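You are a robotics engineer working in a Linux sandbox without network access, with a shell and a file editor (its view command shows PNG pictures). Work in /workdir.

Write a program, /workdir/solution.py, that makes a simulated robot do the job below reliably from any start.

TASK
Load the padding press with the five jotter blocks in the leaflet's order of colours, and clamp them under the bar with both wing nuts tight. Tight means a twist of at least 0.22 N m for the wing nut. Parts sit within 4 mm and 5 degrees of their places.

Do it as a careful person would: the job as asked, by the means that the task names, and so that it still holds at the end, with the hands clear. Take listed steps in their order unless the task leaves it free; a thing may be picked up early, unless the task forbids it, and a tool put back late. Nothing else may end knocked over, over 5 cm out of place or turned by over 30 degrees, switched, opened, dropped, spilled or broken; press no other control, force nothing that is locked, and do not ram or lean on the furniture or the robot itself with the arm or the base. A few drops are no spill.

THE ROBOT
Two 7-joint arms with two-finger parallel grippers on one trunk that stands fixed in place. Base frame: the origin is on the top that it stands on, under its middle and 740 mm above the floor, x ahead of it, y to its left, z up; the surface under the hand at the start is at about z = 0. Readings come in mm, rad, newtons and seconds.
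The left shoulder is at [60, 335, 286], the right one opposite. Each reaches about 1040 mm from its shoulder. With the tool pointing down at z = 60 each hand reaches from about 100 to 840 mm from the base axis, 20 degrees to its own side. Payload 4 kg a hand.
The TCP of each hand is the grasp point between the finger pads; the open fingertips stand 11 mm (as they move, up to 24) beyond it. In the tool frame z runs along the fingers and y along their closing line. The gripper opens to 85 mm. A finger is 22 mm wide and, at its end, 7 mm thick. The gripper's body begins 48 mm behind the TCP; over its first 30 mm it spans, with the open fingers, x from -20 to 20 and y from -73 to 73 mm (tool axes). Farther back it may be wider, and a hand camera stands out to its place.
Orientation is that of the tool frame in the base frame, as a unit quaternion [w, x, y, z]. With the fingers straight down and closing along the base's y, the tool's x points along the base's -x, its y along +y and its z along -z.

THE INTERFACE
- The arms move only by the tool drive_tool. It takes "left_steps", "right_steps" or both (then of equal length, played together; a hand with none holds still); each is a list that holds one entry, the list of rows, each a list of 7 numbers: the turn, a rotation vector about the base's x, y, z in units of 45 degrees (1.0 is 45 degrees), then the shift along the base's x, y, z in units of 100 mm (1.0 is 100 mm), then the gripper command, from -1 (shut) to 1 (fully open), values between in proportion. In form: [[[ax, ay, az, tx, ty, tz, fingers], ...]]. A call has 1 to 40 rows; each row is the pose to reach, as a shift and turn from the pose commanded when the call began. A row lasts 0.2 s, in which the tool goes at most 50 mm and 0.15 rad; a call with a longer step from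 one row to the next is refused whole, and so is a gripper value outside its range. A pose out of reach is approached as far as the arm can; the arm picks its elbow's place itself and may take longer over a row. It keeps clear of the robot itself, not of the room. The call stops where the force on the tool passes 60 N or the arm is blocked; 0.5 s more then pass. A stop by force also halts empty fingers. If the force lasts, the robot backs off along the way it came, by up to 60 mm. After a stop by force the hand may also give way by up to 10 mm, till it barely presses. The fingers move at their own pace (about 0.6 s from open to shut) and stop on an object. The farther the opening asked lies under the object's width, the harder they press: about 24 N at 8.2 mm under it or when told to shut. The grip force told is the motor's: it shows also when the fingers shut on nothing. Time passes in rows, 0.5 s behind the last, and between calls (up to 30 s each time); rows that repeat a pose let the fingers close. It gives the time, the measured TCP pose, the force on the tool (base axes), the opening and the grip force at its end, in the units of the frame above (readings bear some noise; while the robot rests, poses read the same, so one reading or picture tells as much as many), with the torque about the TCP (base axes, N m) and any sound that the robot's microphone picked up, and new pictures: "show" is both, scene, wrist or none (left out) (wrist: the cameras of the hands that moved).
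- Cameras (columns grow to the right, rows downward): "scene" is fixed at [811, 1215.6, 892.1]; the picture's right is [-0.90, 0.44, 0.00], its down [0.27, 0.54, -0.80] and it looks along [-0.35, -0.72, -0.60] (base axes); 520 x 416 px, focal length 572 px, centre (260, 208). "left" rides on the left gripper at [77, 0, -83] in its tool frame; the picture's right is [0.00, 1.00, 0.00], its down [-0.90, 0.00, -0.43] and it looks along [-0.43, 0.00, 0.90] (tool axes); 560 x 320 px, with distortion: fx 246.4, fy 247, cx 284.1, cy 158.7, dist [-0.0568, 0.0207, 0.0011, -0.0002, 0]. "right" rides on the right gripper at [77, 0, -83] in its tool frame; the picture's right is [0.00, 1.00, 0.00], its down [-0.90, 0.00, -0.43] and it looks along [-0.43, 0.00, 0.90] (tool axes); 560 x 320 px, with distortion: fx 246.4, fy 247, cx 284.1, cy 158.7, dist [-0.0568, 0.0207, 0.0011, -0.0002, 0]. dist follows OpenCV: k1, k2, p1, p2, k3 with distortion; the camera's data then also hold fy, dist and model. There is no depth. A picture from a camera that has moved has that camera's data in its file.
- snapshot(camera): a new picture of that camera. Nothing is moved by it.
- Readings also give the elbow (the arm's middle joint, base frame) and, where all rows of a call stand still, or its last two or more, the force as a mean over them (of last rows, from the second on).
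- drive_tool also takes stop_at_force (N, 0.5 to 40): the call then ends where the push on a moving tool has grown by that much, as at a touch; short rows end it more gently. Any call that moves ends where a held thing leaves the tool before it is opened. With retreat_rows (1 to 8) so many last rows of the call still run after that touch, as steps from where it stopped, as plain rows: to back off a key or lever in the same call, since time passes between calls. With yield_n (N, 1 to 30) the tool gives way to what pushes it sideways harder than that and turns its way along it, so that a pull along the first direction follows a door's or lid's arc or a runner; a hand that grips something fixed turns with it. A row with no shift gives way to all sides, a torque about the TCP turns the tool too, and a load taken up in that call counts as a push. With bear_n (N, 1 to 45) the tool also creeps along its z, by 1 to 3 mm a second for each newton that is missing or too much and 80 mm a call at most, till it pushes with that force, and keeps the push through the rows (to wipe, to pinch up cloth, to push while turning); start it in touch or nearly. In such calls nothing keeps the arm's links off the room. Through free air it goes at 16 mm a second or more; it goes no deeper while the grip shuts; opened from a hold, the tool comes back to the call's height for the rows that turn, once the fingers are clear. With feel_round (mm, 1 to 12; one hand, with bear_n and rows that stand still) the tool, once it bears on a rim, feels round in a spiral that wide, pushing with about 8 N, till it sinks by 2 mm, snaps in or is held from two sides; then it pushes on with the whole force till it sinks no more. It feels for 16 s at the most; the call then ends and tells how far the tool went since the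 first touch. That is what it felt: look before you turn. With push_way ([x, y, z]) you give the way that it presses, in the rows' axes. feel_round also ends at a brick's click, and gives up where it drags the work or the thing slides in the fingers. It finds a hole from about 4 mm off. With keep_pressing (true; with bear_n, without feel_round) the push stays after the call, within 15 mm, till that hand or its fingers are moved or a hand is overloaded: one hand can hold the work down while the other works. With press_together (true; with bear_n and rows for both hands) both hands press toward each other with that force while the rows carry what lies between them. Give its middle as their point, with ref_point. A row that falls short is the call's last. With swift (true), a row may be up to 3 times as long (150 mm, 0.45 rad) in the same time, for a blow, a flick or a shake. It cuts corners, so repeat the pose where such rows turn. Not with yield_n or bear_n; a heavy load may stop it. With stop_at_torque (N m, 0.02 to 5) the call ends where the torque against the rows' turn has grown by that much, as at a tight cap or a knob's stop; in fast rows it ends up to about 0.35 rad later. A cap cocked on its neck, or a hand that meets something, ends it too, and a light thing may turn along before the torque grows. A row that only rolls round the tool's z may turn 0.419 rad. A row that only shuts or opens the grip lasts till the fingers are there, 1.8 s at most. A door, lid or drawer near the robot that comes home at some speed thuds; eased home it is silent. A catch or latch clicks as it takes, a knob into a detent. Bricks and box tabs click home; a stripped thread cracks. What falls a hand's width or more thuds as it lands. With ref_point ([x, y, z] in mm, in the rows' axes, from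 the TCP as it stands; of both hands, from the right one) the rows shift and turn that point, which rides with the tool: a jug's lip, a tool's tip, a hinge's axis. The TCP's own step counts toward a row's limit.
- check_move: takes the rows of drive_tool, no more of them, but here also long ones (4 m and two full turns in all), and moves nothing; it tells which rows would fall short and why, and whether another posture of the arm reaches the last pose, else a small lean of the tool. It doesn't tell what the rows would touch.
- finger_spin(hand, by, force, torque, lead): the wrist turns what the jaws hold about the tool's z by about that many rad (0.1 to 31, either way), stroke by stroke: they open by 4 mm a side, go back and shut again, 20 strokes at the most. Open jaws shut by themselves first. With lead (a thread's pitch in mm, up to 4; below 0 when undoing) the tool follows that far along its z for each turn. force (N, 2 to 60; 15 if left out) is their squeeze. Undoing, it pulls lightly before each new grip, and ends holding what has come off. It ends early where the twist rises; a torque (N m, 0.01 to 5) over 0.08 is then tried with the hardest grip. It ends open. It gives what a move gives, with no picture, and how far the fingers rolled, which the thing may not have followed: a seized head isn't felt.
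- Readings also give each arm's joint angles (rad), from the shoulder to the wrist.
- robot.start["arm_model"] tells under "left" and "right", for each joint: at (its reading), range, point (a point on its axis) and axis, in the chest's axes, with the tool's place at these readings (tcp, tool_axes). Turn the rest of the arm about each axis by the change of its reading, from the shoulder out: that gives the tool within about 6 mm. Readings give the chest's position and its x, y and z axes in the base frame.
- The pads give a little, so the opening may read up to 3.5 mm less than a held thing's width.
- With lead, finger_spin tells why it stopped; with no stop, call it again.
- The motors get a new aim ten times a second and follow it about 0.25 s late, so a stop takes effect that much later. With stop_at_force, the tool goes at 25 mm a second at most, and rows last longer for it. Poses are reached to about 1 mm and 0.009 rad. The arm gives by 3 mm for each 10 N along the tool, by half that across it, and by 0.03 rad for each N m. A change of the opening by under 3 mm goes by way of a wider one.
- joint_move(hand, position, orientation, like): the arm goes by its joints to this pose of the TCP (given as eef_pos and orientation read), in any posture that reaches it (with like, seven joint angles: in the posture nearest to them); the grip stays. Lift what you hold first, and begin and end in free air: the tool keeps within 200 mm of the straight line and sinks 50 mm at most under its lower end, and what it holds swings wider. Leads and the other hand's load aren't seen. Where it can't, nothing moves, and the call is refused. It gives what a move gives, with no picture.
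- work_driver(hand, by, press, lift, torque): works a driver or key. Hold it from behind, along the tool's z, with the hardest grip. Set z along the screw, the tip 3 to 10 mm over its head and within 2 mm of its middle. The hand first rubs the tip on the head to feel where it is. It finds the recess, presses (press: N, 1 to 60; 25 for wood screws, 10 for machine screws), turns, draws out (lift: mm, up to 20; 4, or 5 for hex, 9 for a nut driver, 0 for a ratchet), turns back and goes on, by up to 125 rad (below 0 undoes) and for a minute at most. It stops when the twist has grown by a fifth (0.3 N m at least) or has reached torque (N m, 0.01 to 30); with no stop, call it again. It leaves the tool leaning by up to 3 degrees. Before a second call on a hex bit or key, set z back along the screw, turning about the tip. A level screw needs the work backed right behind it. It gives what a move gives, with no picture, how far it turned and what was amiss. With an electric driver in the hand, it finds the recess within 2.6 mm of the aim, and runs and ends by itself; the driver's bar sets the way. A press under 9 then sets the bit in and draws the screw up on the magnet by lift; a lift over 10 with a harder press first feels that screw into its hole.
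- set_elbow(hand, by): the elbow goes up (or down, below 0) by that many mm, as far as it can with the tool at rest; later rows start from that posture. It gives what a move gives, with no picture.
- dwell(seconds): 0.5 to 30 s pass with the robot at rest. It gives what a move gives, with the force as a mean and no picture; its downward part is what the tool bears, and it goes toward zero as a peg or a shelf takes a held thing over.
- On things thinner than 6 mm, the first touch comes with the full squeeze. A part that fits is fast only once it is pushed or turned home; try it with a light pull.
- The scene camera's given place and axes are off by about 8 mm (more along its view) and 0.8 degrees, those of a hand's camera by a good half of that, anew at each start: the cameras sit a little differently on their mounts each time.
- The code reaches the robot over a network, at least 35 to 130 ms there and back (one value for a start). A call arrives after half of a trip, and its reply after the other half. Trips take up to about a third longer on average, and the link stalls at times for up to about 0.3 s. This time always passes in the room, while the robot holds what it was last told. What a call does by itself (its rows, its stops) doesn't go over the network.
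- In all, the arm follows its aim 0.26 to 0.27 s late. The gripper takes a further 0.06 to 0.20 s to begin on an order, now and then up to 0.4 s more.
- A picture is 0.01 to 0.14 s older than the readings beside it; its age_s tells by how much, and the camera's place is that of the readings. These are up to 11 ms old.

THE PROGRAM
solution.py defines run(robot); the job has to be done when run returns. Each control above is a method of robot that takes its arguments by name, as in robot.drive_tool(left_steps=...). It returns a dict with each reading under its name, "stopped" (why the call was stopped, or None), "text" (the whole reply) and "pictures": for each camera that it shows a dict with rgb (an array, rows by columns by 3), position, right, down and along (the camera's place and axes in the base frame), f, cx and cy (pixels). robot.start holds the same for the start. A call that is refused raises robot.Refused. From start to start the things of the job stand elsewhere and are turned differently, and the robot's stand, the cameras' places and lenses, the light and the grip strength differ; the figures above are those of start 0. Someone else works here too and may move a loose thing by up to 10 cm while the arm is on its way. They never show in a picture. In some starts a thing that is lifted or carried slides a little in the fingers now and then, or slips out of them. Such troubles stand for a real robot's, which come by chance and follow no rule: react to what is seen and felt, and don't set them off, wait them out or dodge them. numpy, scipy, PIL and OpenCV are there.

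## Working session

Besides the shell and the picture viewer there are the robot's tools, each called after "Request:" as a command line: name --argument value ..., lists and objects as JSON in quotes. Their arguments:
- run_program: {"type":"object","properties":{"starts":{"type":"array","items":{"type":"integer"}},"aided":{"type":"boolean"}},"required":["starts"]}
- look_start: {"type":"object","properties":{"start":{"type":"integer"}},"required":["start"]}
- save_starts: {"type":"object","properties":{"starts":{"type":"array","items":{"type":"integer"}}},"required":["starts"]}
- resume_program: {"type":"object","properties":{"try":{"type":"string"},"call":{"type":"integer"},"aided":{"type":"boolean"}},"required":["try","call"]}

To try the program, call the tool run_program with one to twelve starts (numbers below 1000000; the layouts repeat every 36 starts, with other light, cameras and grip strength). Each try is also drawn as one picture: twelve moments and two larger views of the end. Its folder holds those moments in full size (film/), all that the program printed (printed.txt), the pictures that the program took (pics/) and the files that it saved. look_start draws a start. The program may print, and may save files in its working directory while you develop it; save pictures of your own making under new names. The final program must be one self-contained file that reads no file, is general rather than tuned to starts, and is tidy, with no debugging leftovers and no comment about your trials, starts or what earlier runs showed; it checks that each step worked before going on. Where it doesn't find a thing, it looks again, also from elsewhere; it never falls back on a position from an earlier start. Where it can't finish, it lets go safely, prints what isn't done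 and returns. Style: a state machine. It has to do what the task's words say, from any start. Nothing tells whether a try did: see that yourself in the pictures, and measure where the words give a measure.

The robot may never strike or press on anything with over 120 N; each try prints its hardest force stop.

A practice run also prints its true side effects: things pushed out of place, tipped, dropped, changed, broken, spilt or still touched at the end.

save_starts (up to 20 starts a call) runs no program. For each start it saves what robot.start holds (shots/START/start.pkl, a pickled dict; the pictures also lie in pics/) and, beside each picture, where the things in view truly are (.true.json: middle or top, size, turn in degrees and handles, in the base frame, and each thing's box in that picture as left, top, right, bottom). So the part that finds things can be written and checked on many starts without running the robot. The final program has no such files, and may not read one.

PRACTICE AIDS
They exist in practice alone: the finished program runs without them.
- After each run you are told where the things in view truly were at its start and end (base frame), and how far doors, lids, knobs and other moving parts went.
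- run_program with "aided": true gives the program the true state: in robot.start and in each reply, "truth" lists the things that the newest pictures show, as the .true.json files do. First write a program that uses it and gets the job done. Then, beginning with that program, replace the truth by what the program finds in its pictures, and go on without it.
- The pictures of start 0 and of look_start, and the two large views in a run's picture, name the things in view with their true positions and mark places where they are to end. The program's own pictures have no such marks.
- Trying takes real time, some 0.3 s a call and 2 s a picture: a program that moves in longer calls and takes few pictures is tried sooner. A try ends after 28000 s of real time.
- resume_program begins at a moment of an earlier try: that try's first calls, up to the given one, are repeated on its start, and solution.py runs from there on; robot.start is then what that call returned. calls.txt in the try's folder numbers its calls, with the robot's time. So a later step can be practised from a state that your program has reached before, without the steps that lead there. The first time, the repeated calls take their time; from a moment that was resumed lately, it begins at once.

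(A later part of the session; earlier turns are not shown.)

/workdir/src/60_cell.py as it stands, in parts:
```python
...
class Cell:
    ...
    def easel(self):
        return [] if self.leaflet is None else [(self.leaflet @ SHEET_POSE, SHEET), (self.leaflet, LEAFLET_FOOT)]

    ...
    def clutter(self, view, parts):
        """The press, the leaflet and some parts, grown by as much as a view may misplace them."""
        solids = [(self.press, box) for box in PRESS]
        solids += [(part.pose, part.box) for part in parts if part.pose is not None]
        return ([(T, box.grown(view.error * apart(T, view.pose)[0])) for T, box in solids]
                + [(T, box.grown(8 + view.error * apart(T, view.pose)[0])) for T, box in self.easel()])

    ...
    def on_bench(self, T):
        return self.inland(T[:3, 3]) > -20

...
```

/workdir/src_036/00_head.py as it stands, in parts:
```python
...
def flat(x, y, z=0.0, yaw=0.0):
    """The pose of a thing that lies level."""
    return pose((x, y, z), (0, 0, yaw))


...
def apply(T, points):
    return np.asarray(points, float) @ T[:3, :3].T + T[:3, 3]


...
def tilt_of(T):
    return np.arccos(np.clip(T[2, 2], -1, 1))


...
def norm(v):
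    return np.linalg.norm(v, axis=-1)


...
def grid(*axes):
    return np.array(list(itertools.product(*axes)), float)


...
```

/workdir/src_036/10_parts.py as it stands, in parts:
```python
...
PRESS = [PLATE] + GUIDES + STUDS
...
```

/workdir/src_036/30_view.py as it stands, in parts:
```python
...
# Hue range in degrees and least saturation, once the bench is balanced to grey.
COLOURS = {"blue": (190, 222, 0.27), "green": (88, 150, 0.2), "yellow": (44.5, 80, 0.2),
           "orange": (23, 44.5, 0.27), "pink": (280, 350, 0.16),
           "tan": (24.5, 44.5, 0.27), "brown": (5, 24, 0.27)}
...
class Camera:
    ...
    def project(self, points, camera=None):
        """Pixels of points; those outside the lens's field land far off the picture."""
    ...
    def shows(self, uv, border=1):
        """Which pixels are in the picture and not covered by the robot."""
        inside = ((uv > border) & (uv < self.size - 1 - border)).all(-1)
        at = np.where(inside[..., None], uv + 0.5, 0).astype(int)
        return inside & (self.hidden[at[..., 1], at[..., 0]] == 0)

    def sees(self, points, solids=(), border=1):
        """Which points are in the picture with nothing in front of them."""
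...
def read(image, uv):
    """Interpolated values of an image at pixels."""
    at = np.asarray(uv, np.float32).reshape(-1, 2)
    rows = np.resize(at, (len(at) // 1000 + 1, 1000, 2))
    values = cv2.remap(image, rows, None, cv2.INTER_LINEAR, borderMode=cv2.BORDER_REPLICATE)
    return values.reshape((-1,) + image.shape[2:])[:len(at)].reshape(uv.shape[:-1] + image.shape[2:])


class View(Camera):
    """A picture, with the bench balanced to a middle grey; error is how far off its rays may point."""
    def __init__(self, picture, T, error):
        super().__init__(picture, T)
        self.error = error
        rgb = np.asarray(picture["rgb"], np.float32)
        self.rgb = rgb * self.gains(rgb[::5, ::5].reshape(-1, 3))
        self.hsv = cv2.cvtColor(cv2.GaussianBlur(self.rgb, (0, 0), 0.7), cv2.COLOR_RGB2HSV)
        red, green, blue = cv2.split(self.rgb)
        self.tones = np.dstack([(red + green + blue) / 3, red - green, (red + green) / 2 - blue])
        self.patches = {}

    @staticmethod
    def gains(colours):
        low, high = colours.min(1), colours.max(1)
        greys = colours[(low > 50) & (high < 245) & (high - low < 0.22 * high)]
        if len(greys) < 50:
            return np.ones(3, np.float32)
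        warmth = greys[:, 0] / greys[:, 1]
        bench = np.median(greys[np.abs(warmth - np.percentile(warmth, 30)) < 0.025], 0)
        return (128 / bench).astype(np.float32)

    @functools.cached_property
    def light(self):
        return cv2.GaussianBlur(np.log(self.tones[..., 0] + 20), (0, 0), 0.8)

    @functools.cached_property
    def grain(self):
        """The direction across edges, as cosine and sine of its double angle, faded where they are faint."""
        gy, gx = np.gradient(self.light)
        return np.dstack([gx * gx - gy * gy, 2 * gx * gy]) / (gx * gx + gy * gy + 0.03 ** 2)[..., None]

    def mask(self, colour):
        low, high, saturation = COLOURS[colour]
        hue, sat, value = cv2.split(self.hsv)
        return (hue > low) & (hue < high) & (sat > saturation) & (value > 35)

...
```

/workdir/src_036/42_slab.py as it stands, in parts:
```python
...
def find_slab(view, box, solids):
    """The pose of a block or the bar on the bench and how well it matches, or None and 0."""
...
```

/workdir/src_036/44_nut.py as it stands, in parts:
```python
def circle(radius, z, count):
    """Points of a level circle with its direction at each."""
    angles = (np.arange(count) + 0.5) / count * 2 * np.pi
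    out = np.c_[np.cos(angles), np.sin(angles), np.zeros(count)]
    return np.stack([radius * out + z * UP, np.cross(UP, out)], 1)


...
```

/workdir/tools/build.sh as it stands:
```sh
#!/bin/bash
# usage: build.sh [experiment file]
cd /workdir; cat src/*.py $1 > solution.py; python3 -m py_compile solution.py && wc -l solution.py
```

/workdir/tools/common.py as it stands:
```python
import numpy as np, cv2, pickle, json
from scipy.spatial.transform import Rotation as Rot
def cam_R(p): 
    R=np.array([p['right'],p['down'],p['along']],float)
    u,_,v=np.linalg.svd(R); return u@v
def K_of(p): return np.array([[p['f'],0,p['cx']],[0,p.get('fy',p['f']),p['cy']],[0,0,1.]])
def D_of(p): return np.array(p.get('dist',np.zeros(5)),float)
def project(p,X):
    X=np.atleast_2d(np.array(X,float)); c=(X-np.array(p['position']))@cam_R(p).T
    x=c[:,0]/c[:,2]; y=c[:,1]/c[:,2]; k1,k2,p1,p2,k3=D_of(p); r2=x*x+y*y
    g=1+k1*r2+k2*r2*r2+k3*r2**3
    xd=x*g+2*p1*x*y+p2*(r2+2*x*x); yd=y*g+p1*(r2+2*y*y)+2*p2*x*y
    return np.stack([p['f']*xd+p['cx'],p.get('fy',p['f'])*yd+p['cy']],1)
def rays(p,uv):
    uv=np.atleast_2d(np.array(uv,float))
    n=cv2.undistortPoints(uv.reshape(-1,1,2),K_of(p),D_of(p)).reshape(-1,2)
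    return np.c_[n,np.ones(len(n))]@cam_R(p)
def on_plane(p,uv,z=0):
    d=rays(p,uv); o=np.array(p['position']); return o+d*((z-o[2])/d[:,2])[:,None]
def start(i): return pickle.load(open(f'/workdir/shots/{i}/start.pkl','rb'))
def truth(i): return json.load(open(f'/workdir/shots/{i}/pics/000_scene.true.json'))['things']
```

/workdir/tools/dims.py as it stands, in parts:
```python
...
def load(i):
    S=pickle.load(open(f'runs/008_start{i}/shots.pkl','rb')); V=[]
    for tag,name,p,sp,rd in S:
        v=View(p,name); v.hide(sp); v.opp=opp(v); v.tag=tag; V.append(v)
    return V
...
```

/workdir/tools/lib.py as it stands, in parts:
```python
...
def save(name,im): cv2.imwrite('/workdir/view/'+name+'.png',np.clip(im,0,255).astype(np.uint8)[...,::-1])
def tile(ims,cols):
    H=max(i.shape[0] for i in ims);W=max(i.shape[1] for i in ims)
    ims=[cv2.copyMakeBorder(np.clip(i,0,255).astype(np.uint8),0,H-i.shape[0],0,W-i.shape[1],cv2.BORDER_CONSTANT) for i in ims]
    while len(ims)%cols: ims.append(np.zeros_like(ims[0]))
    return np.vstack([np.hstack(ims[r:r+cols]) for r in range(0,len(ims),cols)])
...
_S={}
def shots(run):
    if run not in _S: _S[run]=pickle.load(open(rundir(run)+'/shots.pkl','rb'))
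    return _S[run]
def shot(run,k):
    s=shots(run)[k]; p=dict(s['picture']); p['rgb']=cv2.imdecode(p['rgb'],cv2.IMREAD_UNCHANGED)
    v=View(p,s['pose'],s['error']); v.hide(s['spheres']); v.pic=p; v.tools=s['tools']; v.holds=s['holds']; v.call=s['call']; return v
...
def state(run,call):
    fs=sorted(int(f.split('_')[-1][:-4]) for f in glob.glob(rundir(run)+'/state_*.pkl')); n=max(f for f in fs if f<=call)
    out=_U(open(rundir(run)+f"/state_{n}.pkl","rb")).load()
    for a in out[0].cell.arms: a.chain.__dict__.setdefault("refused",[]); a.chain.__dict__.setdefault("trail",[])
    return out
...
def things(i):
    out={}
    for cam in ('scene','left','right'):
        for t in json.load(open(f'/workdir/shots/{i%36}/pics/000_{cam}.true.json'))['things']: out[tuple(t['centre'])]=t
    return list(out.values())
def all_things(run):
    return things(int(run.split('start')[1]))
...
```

```bash
cd /workdir; export OMP_NUM_THREADS=1; cat > /tmp/a.py <<'E'
from lib import *
run='036_start64'; ims=[]
O=flat(308,582,0,np.radians(-49)); Y=flat(349,362,0,np.radians(-133))
P=grid(np.linspace(-45,45,7),np.linspace(-20,20,5),[16])
for k in range(len(shots(run))):
    v=shot(run,k)
    if v.call>160: break
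    for n,T in (('O',O),('Y',Y)):
        uv=v.project(apply(T,P)); s=v.shows(uv)
        if s.mean()>.7 and not (n=='Y' and v.call>128):
            raw=np.median(read(v.pic['rgb'].astype(np.float32),uv)[s],0)
            print(k,n,v.size[0],'raw',raw,'gain',View.gains(v.pic['rgb'].astype(np.float32)[::5,::5].reshape(-1,3)),'hsv',np.median(read(v.hsv,uv)[s],0))
save('c64',tile([shot(run,k).pic['rgb'] for k in (14,27,28,33,34,38)],2))
E
PYTHONPATH=tools timeout 200 python3 /tmp/a.py
```

```text
Traceback (most recent call last):
  File "/tmp/a.py", line 1, in <module>
    from lib import *
  File "/workdir/tools/lib.py", line 2, in <module>
    from common import start,truth
  File "/workdir/tools/common.py", line 1, in <module>
    import numpy as np, cv2, pickle, json
ModuleNotFoundError: No module named 'cv2'
```

View /workdir/view/c64.png

```text
The path /workdir/view/c64.png does not exist. Please provide a valid path.
```

```bash
cd /workdir; echo $PYTHONPATH; export OMP_NUM_THREADS=1; PYTHONPATH=$PYTHONPATH:tools timeout 200 python3 /tmp/a.py
```

```text
0 O 520 raw [254.48 195.75 115.09] gain [0.81 0.83 0.86] hsv [ 36.     0.52 206.16]
0 Y 520 raw [195.04 169.32 102.58] gain [0.81 0.83 0.86] hsv [ 53.85   0.53 163.1 ]
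1 O 560 raw [254.95 224.36 153.36] gain [0.8  0.84 0.9 ] hsv [ 46.42   0.33 203.83]
1 Y 560 raw [254.9  254.   139.88] gain [0.8  0.84 0.9 ] hsv [ 66.76   0.41 213.7 ]
2 Y 560 raw [236.54 230.   133.78] gain [0.92 0.94 0.99] hsv [ 60.19   0.4  218.37]
3 O 520 raw [254.53 196.06 115.97] gain [0.81 0.83 0.85] hsv [ 36.35   0.52 206.26]
3 Y 520 raw [195.43 169.07 104.16] gain [0.81 0.83 0.85] hsv [ 51.59   0.54 163.42]
5 Y 560 raw [235.99 231.95 131.99] gain [0.86 0.88 0.92] hsv [ 60.38   0.41 205.71]
7 Y 560 raw [254.66 244.54 133.49] gain [0.81 0.82 0.84] hsv [ 61.32   0.42 205.11]
8 O 560 raw [211.38 190.18 142.32] gain [0.84 0.86 0.9 ] hsv [ 39.51   0.23 177.52]
8 Y 560 raw [240.29 231.12 132.11] gain [0.84 0.86 0.9 ] hsv [ 61.37   0.41 203.3 ]
9 Y 560 raw [254.99 254.95 151.26] gain [0.76 0.79 0.82] hsv [ 66.3    0.38 201.24]
11 O 560 raw [236.06 199.13 139.94] gain [0.79 0.83 0.86] hsv [ 39.87   0.35 186.44]
11 Y 560 raw [247.06 236.   130.28] gain [0.79 0.83 0.86] hsv [ 59.48   0.42 196.09]
12 Y 560 raw [254.97 243.39 133.2 ] gain [0.82 0.86 0.91] hsv [ 61.31   0.43 210.74]
13 O 520 raw [254.37 221.16 147.12] gain [0.73 0.75 0.77] hsv [ 43.98   0.39 185.11]
13 Y 520 raw [209.31 186.08 135.69] gain [0.73 0.75 0.77] hsv [ 58.97   0.42 155.36]
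14 O 560 raw [254.75 233.12 156.71] gain [0.64 0.67 0.71] hsv [ 52.89   0.32 163.71]
27 O 560 raw [254.99 219.09 143.28] gain [0.67 0.7  0.73] hsv [ 44.78   0.38 169.74]
28 O 520 raw [254.56 198.94 118.94] gain [0.8  0.82 0.84] hsv [ 36.86   0.51 203.64]
28 Y 520 raw [192.89 166.35  82.17] gain [0.8  0.82 0.84] hsv [ 48.99   0.57 159.15]
29 O 560 raw [254.8  230.3  155.69] gain [0.68 0.72 0.75] hsv [ 51.25   0.33 173.28]
29 Y 560 raw [249.   216.    83.07] gain [0.68 0.72 0.75] hsv [ 51.49   0.63 169.29]
30 O 560 raw [254.76 232.7  161.51] gain [0.64 0.67 0.71] hsv [ 52.2    0.29 162.16]
30 Y 560 raw [254.79 230.54  91.17] gain [0.64 0.67 0.71] hsv [ 55.31   0.6  162.13]
32 O 560 raw [254.85 223.88 153.04] gain [0.65 0.68 0.72] hsv [ 47.94   0.33 165.28]
33 O 560 raw [254.69 201.34 130.34] gain [0.69 0.73 0.76] hsv [ 36.79   0.44 176.05]
34 O 520 raw [254.77 204.56 126.83] gain [0.79 0.81 0.82] hsv [ 38.42   0.48 199.89]
34 Y 520 raw [181.7  163.2   77.09] gain [0.79 0.81 0.82] hsv [ 49.19   0.6  148.27]
35 O 560 raw [254.79 238.3  159.64] gain [0.66 0.7  0.74] hsv [ 56.73   0.3  168.8 ]
35 Y 560 raw [254.62 223.33  87.17] gain [0.66 0.7  0.74] hsv [ 52.77   0.62 168.79]
36 O 560 raw [254.78 233.38 161.94] gain [0.64 0.67 0.71] hsv [ 53.12   0.29 162.1 ]
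36 Y 560 raw [254.59 231.41  91.65] gain [0.64 0.67 0.71] hsv [ 55.98   0.6  162.16]
38 O 560 raw [254.95 214.   144.  ] gain [0.75 0.78 0.82] hsv [ 40.78   0.39 190.65]
39 O 520 raw [254.44 191.88 112.15] gain [0.82 0.84 0.85] hsv [ 35.53   0.54 207.44]
39 Y 520 raw [174.92 154.08  74.88] gain [0.82 0.84 0.85] hsv [ 49.     0.63 148.36]
40 Y 560 raw [254.68 228.92  97.73] gain [0.7  0.73 0.75] hsv [ 54.24   0.59 177.11]
41 Y 560 raw [254.86 254.86 167.38] gain [0.67 0.71 0.75] hsv [ 70.73   0.3  180.12]
48 O 560 raw [254.88 219.16 149.94] gain [0.67 0.7  0.74] hsv [ 44.85   0.35 169.78]
49 O 520 raw [254.66 201.83 123.39] gain [0.79 0.81 0.82] hsv [ 37.72   0.5  199.86]
50 O 560 raw [254.78 210.36 134.96] gain [0.71 0.74 0.78] hsv [ 40.73   0.42 181.  ]
51 O 560 raw [254.89 209.   133.16] gain [0.73 0.76 0.78] hsv [ 40.67   0.43 185.12]
```

View /workdir/view/c64.png

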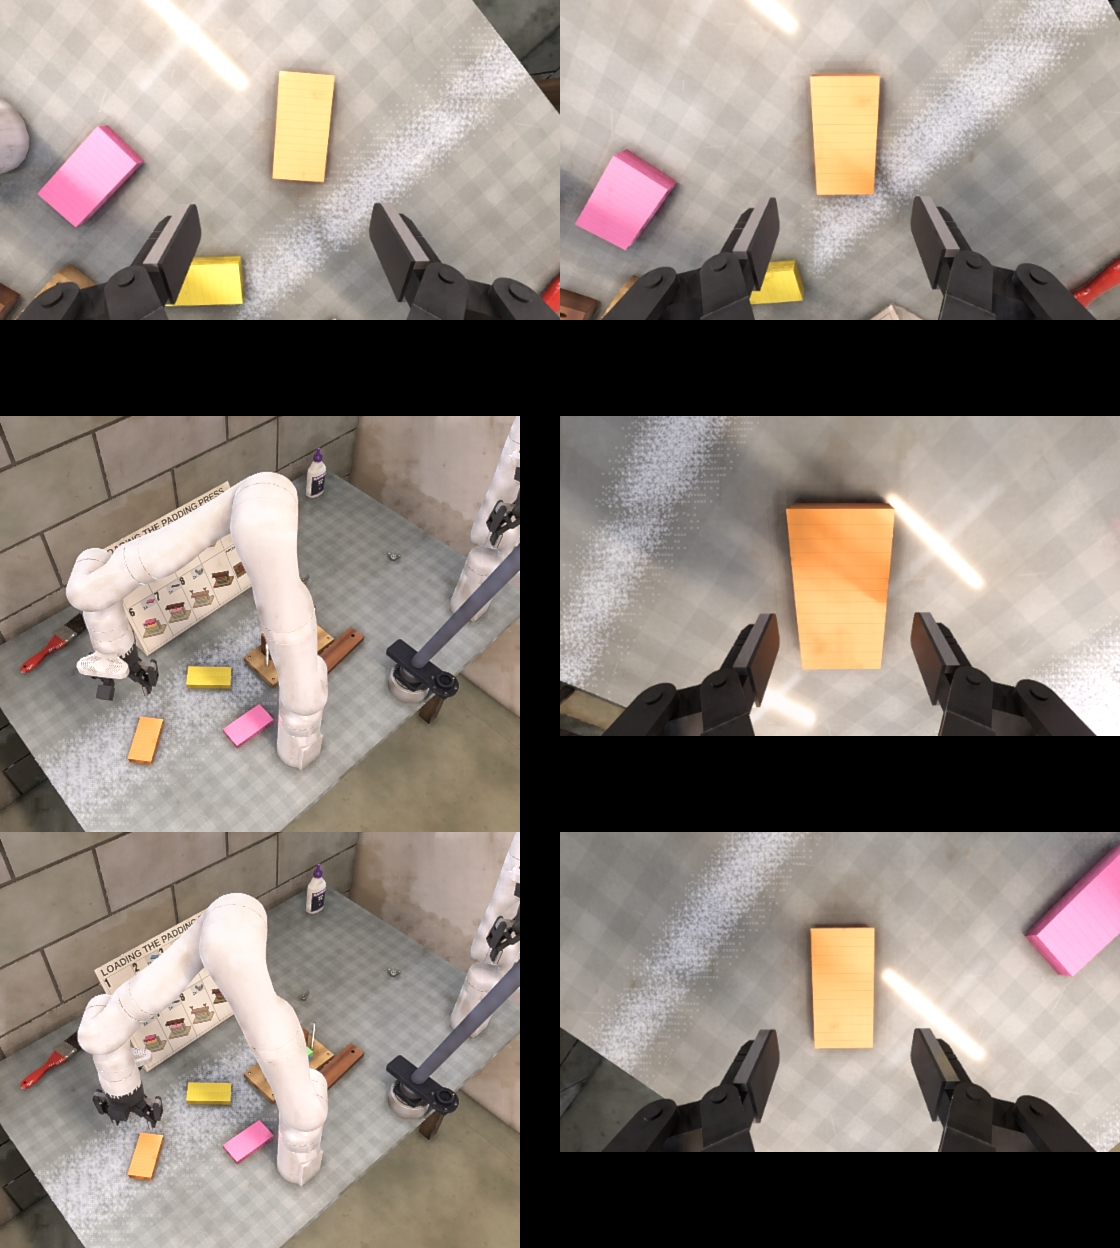

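```bash
cd /workdir; export OMP_NUM_THREADS=1; cat > tools/colour_data.py <<'E'
from lib import *
import re,os
P=grid(np.linspace(-46,46,13),np.linspace(-20,20,7),[16]); out=[]
for d in sorted(glob.glob('/workdir/runs/03[2356]_start*')+glob.glob('/workdir/runs/029_start*')):
    run=os.path.basename(d)
    if not os.path.exists(d+'/shots.pkl'): continue
    log=open(d+'/log.txt').read().split('\n'); marks=[(l.split()[1],int(l.split()[3]),' '.join(l.split()[6:])) for l in log if l.startswith('== ')]
    items=[]; tr=[t for t in all_things(run) if t['name']=='jotter block']; seen=set()
    for i,(st,call,name) in enumerate(marks):
        if 'block' not in name: continue
        if st=='pick' and marks[i+1][0] in('seat_slab','put_down') and name not in seen:
            seen.add(name)
            try: job,_=state(run,call)
            except Exception as e: continue
            T=job.part.pose
            if T is None or abs(T[2,3])>3 or tilt_of(T)>.05: continue
            orig=any(norm(np.array(t['centre'][:2])-T[:2,3])<6 for t in tr)
            items.append((name.split()[0],T,0 if orig else call-1,call+3,[(job.cell.press,b) for b in PRESS]+job.cell.easel()+job.cell.things(job.part)))
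        if st=='check_slab':
            try: job,_=state(run,call)
            except Exception as e: continue
            items.append((name.split()[0],job.part.pose,call,call+1,[]))
    S=shots(run)
    for k,s in enumerate(S):
        its=[it for it in items if it[2]<=s['call']<=it[3]]
        if not its: continue
        v=shot(run,k); raw=cv2.GaussianBlur(v.pic['rgb'].astype(np.float32),(0,0),.7); g=View.gains(v.pic['rgb'].astype(np.float32)[::5,::5].reshape(-1,3))
        if v.size[0]==520 or s['error']>.01: pts=P*(.6,.4,1)
        else: pts=P
        for name,T,_,_,sol in its:
            w=apply(T,pts); ok=v.sees(w,sol)
            if ok.mean()>.7: out.append(dict(run=run,k=k,name=name,scene=v.size[0]==520,seated=T[2,3]>5,raw=read(raw,v.project(w))[ok],gain=g,dist=norm(T[:3,3]-v.eye)))
    import lib; lib._S.clear()
pickle.dump(out,open('/tmp/colours.pkl','wb')); print(len(out))
E
time PYTHONPATH=$PYTHONPATH:tools timeout 560 python3 tools/colour_data.py
```

```text
3513
real	1m42.954s
user	1m37.159s
sys	0m4.892s
```

```bash
cd /workdir; export OMP_NUM_THREADS=1; cat > /tmp/b.py <<'E'
from lib import *
D=pickle.load(open('/tmp/colours.pkl','rb'))
def hsv(x): return cv2.cvtColor(x[None].astype(np.float32),cv2.COLOR_RGB2HSV)[0]
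names=['blue','green','yellow','orange','pink']
for n in names:
    own=[];oth=[]
    for d in D:
        if d['name']!=n: continue
        h,s,v=hsv(d['raw']*d['gain']).T
        sh={c:((h>COLOURS[c][0])&(h<COLOURS[c][1])&(s>COLOURS[c][2])).mean() for c in names}
        own.append(sh.pop(n)); oth.append(max(sh.values()))
    own,oth=np.array(own),np.array(oth); print(n,len(own),'own<.5: %d  own<.8: %d  other>.5: %d other>.2: %d'%((own<.5).sum(),(own<.8).sum(),(oth>.5).sum(),(oth>.2).sum()))
im=np.full((620,1240,3),255,np.uint8)
for d in D:
    if d['name'] in('yellow','orange'):
        for raw in d['raw'][::6]:
            h,s,v=hsv((raw*d['gain'])[None])[0]
            if not 15<h<90: continue
            c=(0,160,0) if d['name']=='yellow' else (255,0,0)
            clipped=raw[0]>251
            if clipped:
                b=raw*d['gain']/d['gain'][1]
                p=(620+int((raw[1]-130)*4.8),610-int((b[1]-b[2])*3.5))
            else: p=(int((h-15)*8),610-int(s*750))
            cv2.circle(im,p,0,c,-1)
for h in range(20,90,10): cv2.putText(im,str(h),((h-15)*8,615),0,.4,(0,0,0))
for s in range(1,9): cv2.putText(im,str(s/10),(0,610-s*75),0,.4,(0,0,0))
for g in range(140,256,20): cv2.putText(im,str(g),(620+int((g-130)*4.8),615),0,.4,(0,0,0))
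for g in range(20,180,20): cv2.putText(im,str(g),(620,610-int(g*3.5)),0,.4,(0,0,0))
save('col',im)
E
PYTHONPATH=$PYTHONPATH:tools timeout 200 python3 /tmp/b.py
```

```text
blue 663 own<.5: 0  own<.8: 10  other>.5: 0 other>.2: 0
green 598 own<.5: 7  own<.8: 19  other>.5: 0 other>.2: 5
yellow 822 own<.5: 6  own<.8: 12  other>.5: 1 other>.2: 5
orange 725 own<.5: 31  own<.8: 49  other>.5: 22 other>.2: 27
pink 705 own<.5: 17  own<.8: 30  other>.5: 5 other>.2: 5
```

View /workdir/view/col.png

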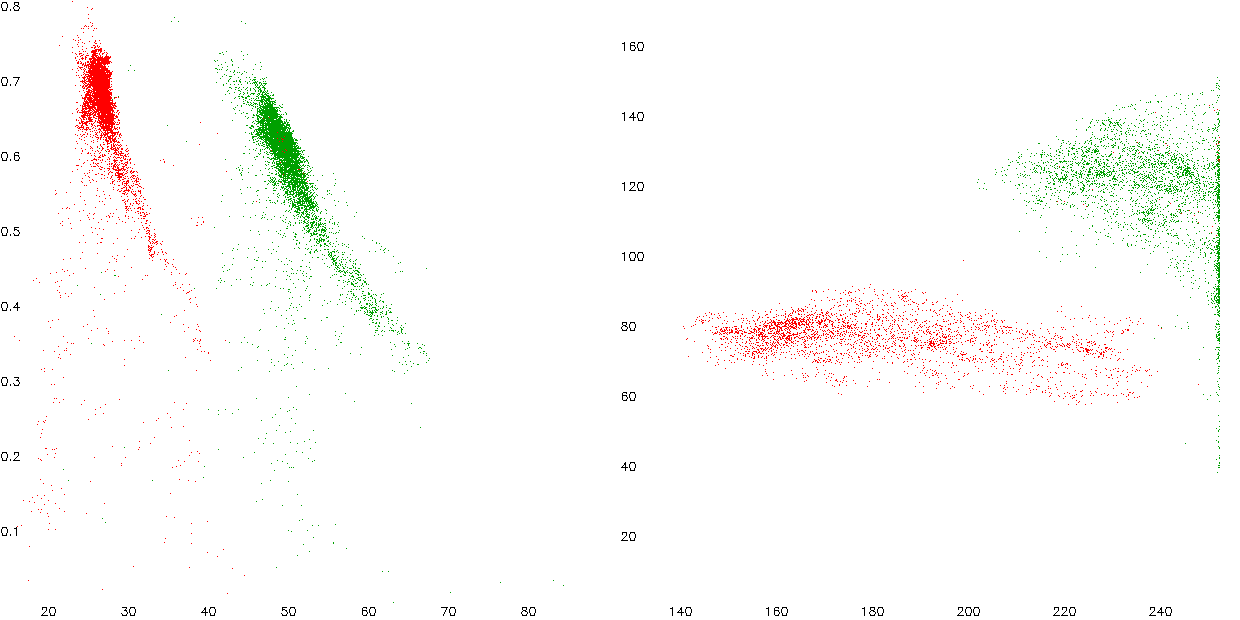

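```bash
cd /workdir; export OMP_NUM_THREADS=1; cat > /tmp/b.py <<'E'
from lib import *
D=pickle.load(open('/tmp/colours.pkl','rb'))
def hsv(x): return cv2.cvtColor(x[None].astype(np.float32),cv2.COLOR_RGB2HSV)[0]
names=['blue','green','yellow','orange','pink']
C=dict(COLOURS); C['yellow']=(41,80,.2); C['orange']=(23,41,.27)
for n in names:
    own=[];oth=[];bad=[];amb=[]
    for d in D:
        if d['name']!=n: continue
        raw=d['raw']; b=raw*d['gain']; H=hsv(b); gap=(b[:,1]-b[:,2])/d['gain'][1]
        burnt=(raw[:,0]>250)&(raw[:,1]<248)&(np.abs(gap-70)<25); H[burnt,:2]=32,.5
        amb.append(((raw[:,0]>250)&(raw[:,1]>=248)&(gap<80)&(gap>30)).mean())
        h,s,v=H.T
        sh={c:((h>C[c][0])&(h<C[c][1])&(s>C[c][2])).mean() for c in names}
        own.append(sh.pop(n)); oth.append(max(sh.values()))
        if own[-1]<.55 or oth[-1]>.3: bad.append((d['run'],d['k'],'scene' if d['scene'] else '',d['seated'],int(d['dist']),np.median(raw,0).astype(int),np.median(H,0).round(2),'%.2f %.2f'%(own[-1],oth[-1])))
    own,oth=np.array(own),np.array(oth); print(n,len(own),'own<.5: %d  own<.8: %d  other>.5: %d other>.2: %d amb %d'%((own<.5).sum(),(own<.8).sum(),(oth>.5).sum(),(oth>.2).sum(),(np.array(amb)>.4).sum()))
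    for x in bad: print('   ',*x)
E
PYTHONPATH=$PYTHONPATH:tools timeout 200 python3 /tmp/b.py
```

```text
blue 663 own<.5: 0  own<.8: 10  other>.5: 0 other>.2: 0 amb 0
green 598 own<.5: 7  own<.8: 19  other>.5: 0 other>.2: 5 amb 0
    029_start15 0 scene False 2467 [116 109  92] [105.01   0.09 100.77] 0.00 0.28
    029_start15 5 scene False 2467 [117 111  94] [100.24   0.09 101.56] 0.00 0.28
    029_start15 6 scene False 2467 [118 110  95] [102.61   0.08 101.32] 0.00 0.28
    029_start15 16 scene False 2467 [116 108  92] [110.03   0.08 103.42] 0.00 0.28
    029_start22 0 scene False 1256 [149 156 149] [208.98   0.04 140.97] 0.04 0.00
    029_start22 3 scene False 1256 [149 156 149] [218.97   0.04 141.67] 0.04 0.00
    035_start48 8  False 472 [120 120 115] [ 30.04   0.15 128.31] 0.22 0.00
yellow 822 own<.5: 6  own<.8: 13  other>.5: 1 other>.2: 6 amb 8
    029_start16 3 scene False 1641 [184 154  64] [ 45.25   0.65 180.31] 0.64 0.34
    032_start31 21  False 554 [250 245 164] [ 59.81   0.36 221.66] 0.55 0.45
    032_start71 33  False 349 [111 183 137] [127.03   0.36 199.41] 0.11 0.89
    033_start36 9  False 368 [254 254 208] [ 66.22   0.19 211.77] 0.36 0.00
    033_start36 11  False 398 [254 254 209] [ 67.84   0.18 188.5 ] 0.08 0.00
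    036_start91 0 scene False 1753 [115 118 104] [ 68.76   0.06 113.99] 0.34 0.00
    036_start91 3 scene False 1753 [115 117 104] [ 52.95   0.08 107.45] 0.37 0.00
    036_start91 13 scene False 1753 [116 120 107] [ 79.28   0.07 109.81] 0.34 0.00
orange 725 own<.5: 16  own<.8: 29  other>.5: 7 other>.2: 7 amb 0
    029_start15 0 scene False 2091 [134 102  86] [ 21.88   0.24 110.49] 0.02 0.00
    029_start15 5 scene False 2091 [134 102  87] [ 20.84   0.24 110.53] 0.00 0.00
    029_start15 6 scene False 2091 [134 103  87] [ 21.24   0.23 110.34] 0.00 0.00
    029_start15 16 scene False 2091 [124  95  80] [ 21.09   0.24 105.25] 0.04 0.00
    029_start19 28  False 389 [254 250 135] [ 65.34   0.45 208.19] 0.00 1.00
    032_start34 34  False 374 [238 205  86] [ 49.5    0.61 178.82] 0.00 1.00
    032_start57 34  False 418 [237 216  93] [ 52.01   0.6  218.52] 0.10 0.90
    035_start55 0 scene False 1294 [91 83 91] [242.62   0.15  77.76] 0.31 0.02
    035_start55 3 scene False 1294 [91 84 91] [243.8    0.16  77.42] 0.28 0.04
    035_start55 13 scene False 1294 [90 83 90] [245.39   0.16  75.04] 0.32 0.01
    035_start55 18 scene False 1294 [91 83 91] [242.75   0.15  79.34] 0.26 0.09
    035_start55 33 scene False 1294 [91 84 91] [244.55   0.15  74.42] 0.30 0.02
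    036_start59 34  False 405 [254 222 101] [ 53.25   0.55 243.06] 0.18 0.82
    036_start69 29  False 345 [112 168 217] [208.2    0.46 252.8 ] 0.16 0.78
    036_start70 28  False 370 [151 134  58] [ 50.13   0.62 165.53] 0.00 1.00
    036_start91 27  False 399 [254 254 130] [ 54.82   0.54 228.  ] 0.00 1.00
pink 705 own<.5: 17  own<.8: 30  other>.5: 5 other>.2: 5 amb 0
    032_start31 33  False 351 [236 204  98] [ 49.88   0.55 198.88] 0.00 1.00
    032_start61 23  False 396 [169 233 164] [118.45   0.3  191.9 ] 0.11 0.87
    032_start71 59  False 427 [254 176 105] [ 32.     0.5  250.68] 0.17 0.66
    033_start40 26  False 594 [42 30 28] [320.34   0.23  35.34] 0.48 0.00
    033_start45 9  False 367 [44 43 47] [336.73   0.1   50.77] 0.33 0.00
    033_start97 23  False 397 [156 215 147] [113.99   0.32 194.25] 0.06 0.92
    036_start58 0 scene False 1354 [254 207 247] [294.57   0.16 226.12] 0.10 0.00
    036_start58 1  False 480 [254 226 254] [323.62   0.12 180.06] 0.00 0.00
    036_start58 3 scene False 1354 [254 207 247] [297.18   0.15 223.22] 0.00 0.00
    036_start58 13 scene False 1354 [254 206 247] [300.4    0.15 232.97] 0.00 0.00
    036_start58 18  False 308 [254 216 254] [316.5    0.16 187.41] 0.48 0.00
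    036_start58 38  False 393 [195 172  80] [ 46.56   0.6  203.93] 0.00 1.00
    036_start58 39  False 356 [254 223 254] [313.41   0.13 197.69] 0.00 0.00
    036_start58 49  False 225 [254 221 254] [320.2    0.15 168.17] 0.33 0.00
    036_start58 50 scene False 1354 [254 204 246] [296.85   0.16 221.94] 0.51 0.00
    036_start58 57 scene False 1354 [254 210 248] [292.56   0.14 224.21] 0.00 0.00
    036_start64 37  False 403 [254 225 254] [265.49   0.15 196.14] 0.38 0.00
    036_start68 12  False 447 [63 48 49] [328.03   0.21  66.73] 0.47 0.00
```

```bash
cd /workdir; export OMP_NUM_THREADS=1; python3 - <<'E'
def sub(f,a,b):
    s=open(f).read(); assert s.count(a)==1,(f,a); open(f,'w').write(s.replace(a,b))
f='src/30_view.py'
sub(f,'''"yellow": (44.5, 80, 0.2),
           "orange": (23, 44.5, 0.27)''','''"yellow": (41, 80, 0.2),
           "orange": (23, 41, 0.27)''')
sub(f,'''        self.rgb = rgb * self.gains(rgb[::5, ::5].reshape(-1, 3))
        self.hsv = cv2.cvtColor(cv2.GaussianBlur(self.rgb, (0, 0), 0.7), cv2.COLOR_RGB2HSV)
''','''        gains = self.gains(rgb[::5, ::5].reshape(-1, 3))
        self.rgb, self.hsv = rgb * gains, self.hues(cv2.GaussianBlur(rgb, (0, 0), 0.7), gains)
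''')
sub(f,'''    @functools.cached_property
    def light(self):''','''    @staticmethod
    def hues(rgb, gains):
        """Hue, saturation and value; where glare clips the red, green against blue tells orange and pink."""
        hsv = cv2.cvtColor(rgb * gains, cv2.COLOR_RGB2HSV)
        red, green, blue = cv2.split(rgb)
        clipped, lead = (red > 250) & (green < 248), green - blue * gains[2] / gains[1]
        hsv[clipped & (lead > 52) & (lead < 95), :2] = 32, 0.5
        hsv[clipped & (lead < -30), :2] = 320, 0.5
        return hsv

    @functools.cached_property
    def light(self):''')
E
cat > /tmp/c.py <<'E'
from lib import *
PAINT=dict(blue=(0,80,255),green=(0,200,0),yellow=(255,255,0),orange=(255,120,0),pink=(255,0,255),brown=(110,40,0))
ims=[]
for run,k in (('036_start64',14),('036_start64',35),('036_start58',39),('036_start58',1),('033_start36',11),('036_start58',50)):
    v=shot(run,k); m=np.zeros_like(v.rgb)+90
    for c,p in PAINT.items(): m[v.mask(c)]=p
    ims+=[cv2.resize(x,None,fx=.6,fy=.6,interpolation=cv2.INTER_AREA)[:200] if v.size[0]==560 else cv2.resize(x,None,fx=.6,fy=.48,interpolation=cv2.INTER_AREA) for x in (v.pic['rgb'].astype(np.float32),m)]
save('c64',tile(ims,4))
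E
PYTHONPATH=$PYTHONPATH:tools timeout 200 python3 /tmp/c.py
```

```text
(no output)
```

View /workdir/view/c64.png

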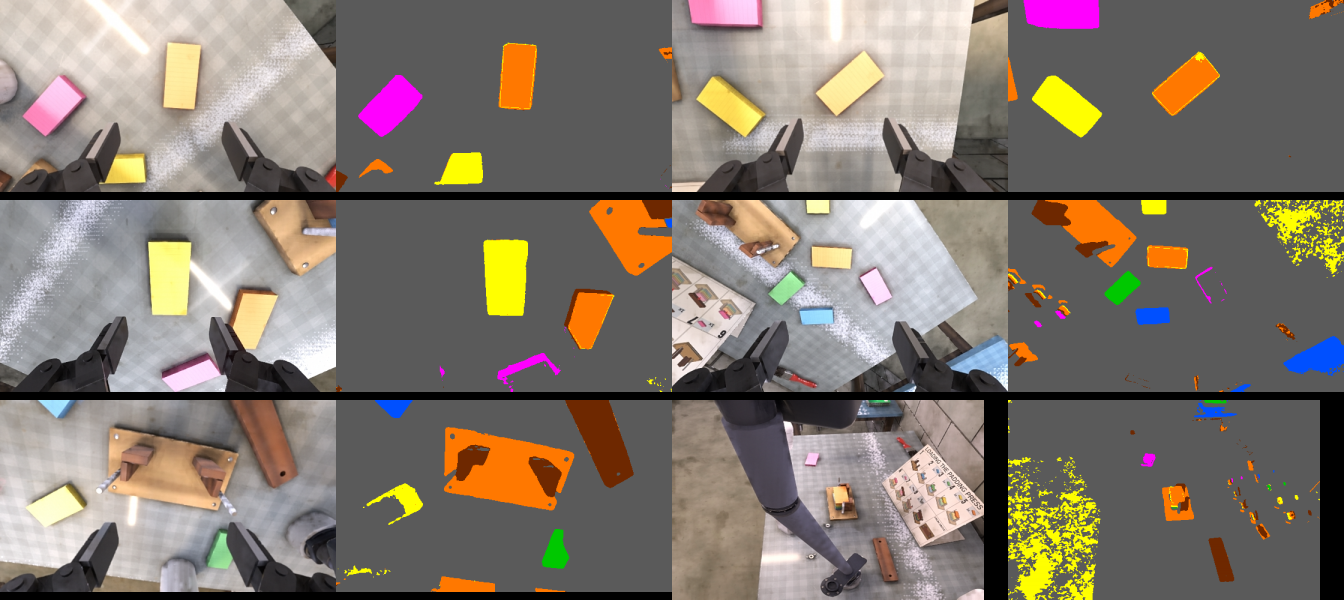

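```bash
cd /workdir; export OMP_NUM_THREADS=1; sed -i 's/hsv\[clipped & (lead < -30), :2\] = 320, 0.5/hsv[clipped \& (green < blue - 20), :2] = 320, 0.5/' src/30_view.py; grep -n "320, 0.5" src/30_view.py
cat > /tmp/d.py <<'E'
from lib import *
import lib
new_h=View.hues; newC=dict(COLOURS); oldC=dict(COLOURS,yellow=(44.5,80,.2),orange=(23,44.5,.27))
old_h=lambda rgb,g: cv2.cvtColor(rgb*g,cv2.COLOR_RGB2HSV)
names=['blue','green','yellow','orange','pink']
import os
tot=collections.Counter()
for d in sorted(glob.glob('/workdir/runs/03[2356]_start*')):
    run=os.path.basename(d); i=int(run.split('start')[1])
    log=open(d+'/log.txt').read().split('\n'); first_pick=min(int(l.split()[3]) for l in log if l.startswith('== approach'))
    job,_=state(run,first_pick); cell=job.cell
    tr=[(t['centre'][:2]) for t in all_things(run) if 'block' in t['name'] or 'bar' in t['name']]
    res={}
    for tag,h,C in (('old',old_h,oldC),('new',new_h,newC)):
        View.hues=staticmethod(h); COLOURS.update(C)
        for k,s in enumerate(shots(run)):
            if s['call']>first_pick or k in (1,2,3,4): continue
            v=shot(run,k); sol=cell.clutter(v,[])
            for slab in cell.slabs[2:]:
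                T,sc=find_slab(v,slab.box,sol)
                if sc>.5 and cell.on_bench(T): res.setdefault((k,slab.name),{})[tag]=T[:2,3]
    for (k,n),r in res.items():
        if len(r)==1 or norm(r['old']-r['new'])>10: print(run,k,n,{t:p.round() for t,p in r.items()},'real' if all(min(norm(p-np.array(q)) for q in tr)<40 for p in r.values()) else 'UNLISTED',flush=True)
        else: tot['same']+=1
    lib._S.clear()
print(tot)
E
time PYTHONPATH=$PYTHONPATH:tools timeout 570 python3 /tmp/d.py
```

```text
132:        hsv[clipped & (green < blue - 20), :2] = 320, 0.5
032_start32 7 yellow block {'new': array([197., 151.])} real
032_start32 16 yellow block {'new': array([200., 139.])} real
032_start71 10 yellow block {'new': array([  59., -196.])} real
033_start36 11 yellow block {'new': array([379., 434.])} real
033_start36 12 pink block {'new': array([531., 537.])} real
033_start37 6 pink block {'new': array([ 54., 144.])} real
033_start46 8 yellow block {'old': array([247., 455.])} real
033_start97 7 yellow block {'old': array([518., 135.]), 'new': array([509., 129.])} real
035_start52 6 yellow block {'new': array([ 421., -239.])} real
035_start53 12 pink block {'old': array([252., 493.]), 'new': array([248., 474.])} real
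035_start55 9 yellow block {'old': array([445., 373.])} real
035_start73 5 yellow block {'new': array([206., 107.])} real
035_start73 6 yellow block {'new': array([206., 107.])} real
036_start58 0 yellow block {'old': array([383., 458.])} real
036_start58 7 pink block {'old': array([471., 589.]), 'new': array([484., 597.])} real
036_start58 13 yellow block {'old': array([383., 458.])} real
036_start58 0 orange block {'new': array([383., 458.])} real
036_start58 0 pink block {'new': array([470., 592.])} real
036_start58 13 orange block {'new': array([383., 458.])} real
036_start58 13 pink block {'new': array([470., 592.])} real
036_start58 14 orange block {'new': array([392., 466.])} real
036_start64 14 yellow block {'old': array([307., 582.]), 'new': array([348., 363.])} real
036_start64 14 orange block {'new': array([307., 582.])} real
036_start91 9 yellow block {'old': array([454., 372.])} real
Counter({'same': 798})
real	3m16.982s
user	3m15.497s
sys	0m4.020s
```

```bash
cd /workdir; export OMP_NUM_THREADS=1; sed -n 108,135p src/30_view.py; cat > /tmp/c.py <<'E'
from lib import *
PAINT=dict(blue=(0,80,255),green=(0,200,0),yellow=(255,255,0),orange=(255,120,0),pink=(255,0,255),brown=(110,40,0))
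ims=[]
for run,k in (('033_start46',8),('035_start55',9),('036_start91',9),('036_start58',7)):
    v=shot(run,k); m=np.zeros_like(v.rgb)+90
    for c,p in PAINT.items(): m[v.mask(c)]=p
    ims+=[cv2.resize(x,None,fx=.6,fy=.6,interpolation=cv2.INTER_AREA) for x in (v.pic['rgb'].astype(np.float32),m)]
save('c64',tile(ims,4))
E
PYTHONPATH=$PYTHONPATH:tools timeout 200 python3 /tmp/c.py
```

```text
        rgb = np.asarray(picture["rgb"], np.float32)
        gains = self.gains(rgb[::5, ::5].reshape(-1, 3))
        self.rgb, self.hsv = rgb * gains, self.hues(cv2.GaussianBlur(rgb, (0, 0), 0.7), gains)
        red, green, blue = cv2.split(self.rgb)
        self.tones = np.dstack([(red + green + blue) / 3, red - green, (red + green) / 2 - blue])
        self.patches = {}

    @staticmethod
    def gains(colours):
        low, high = colours.min(1), colours.max(1)
        greys = colours[(low > 50) & (high < 245) & (high - low < 0.22 * high)]
        if len(greys) < 50:
            return np.ones(3, np.float32)
        warmth = greys[:, 0] / greys[:, 1]
        bench = np.median(greys[np.abs(warmth - np.percentile(warmth, 30)) < 0.025], 0)
        return (128 / bench).astype(np.float32)

    @staticmethod
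    def hues(rgb, gains):
        """Hue, saturation and value; where glare clips the red, green against blue tells orange and pink."""
        hsv = cv2.cvtColor(rgb * gains, cv2.COLOR_RGB2HSV)
        red, green, blue = cv2.split(rgb)
        clipped, lead = (red > 250) & (green < 248), green - blue * gains[2] / gains[1]
        hsv[clipped & (lead > 52) & (lead < 95), :2] = 32, 0.5
        hsv[clipped & (green < blue - 20), :2] = 320, 0.5
        return hsv
```

View /workdir/view/c64.png

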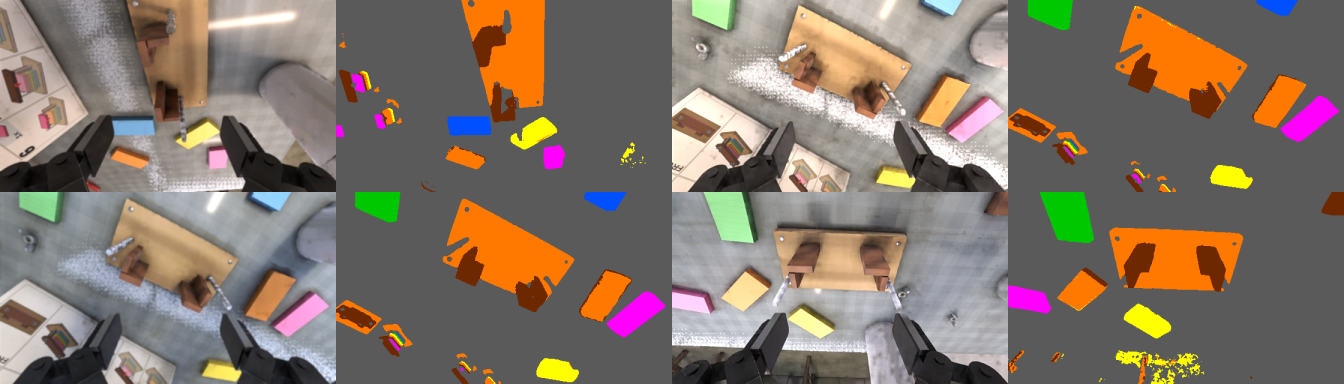

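```bash
cd /workdir; tools/build.sh exp/debug.py; rm -rf src_037; cp -r src src_037
```

```text
2407 solution.py
```

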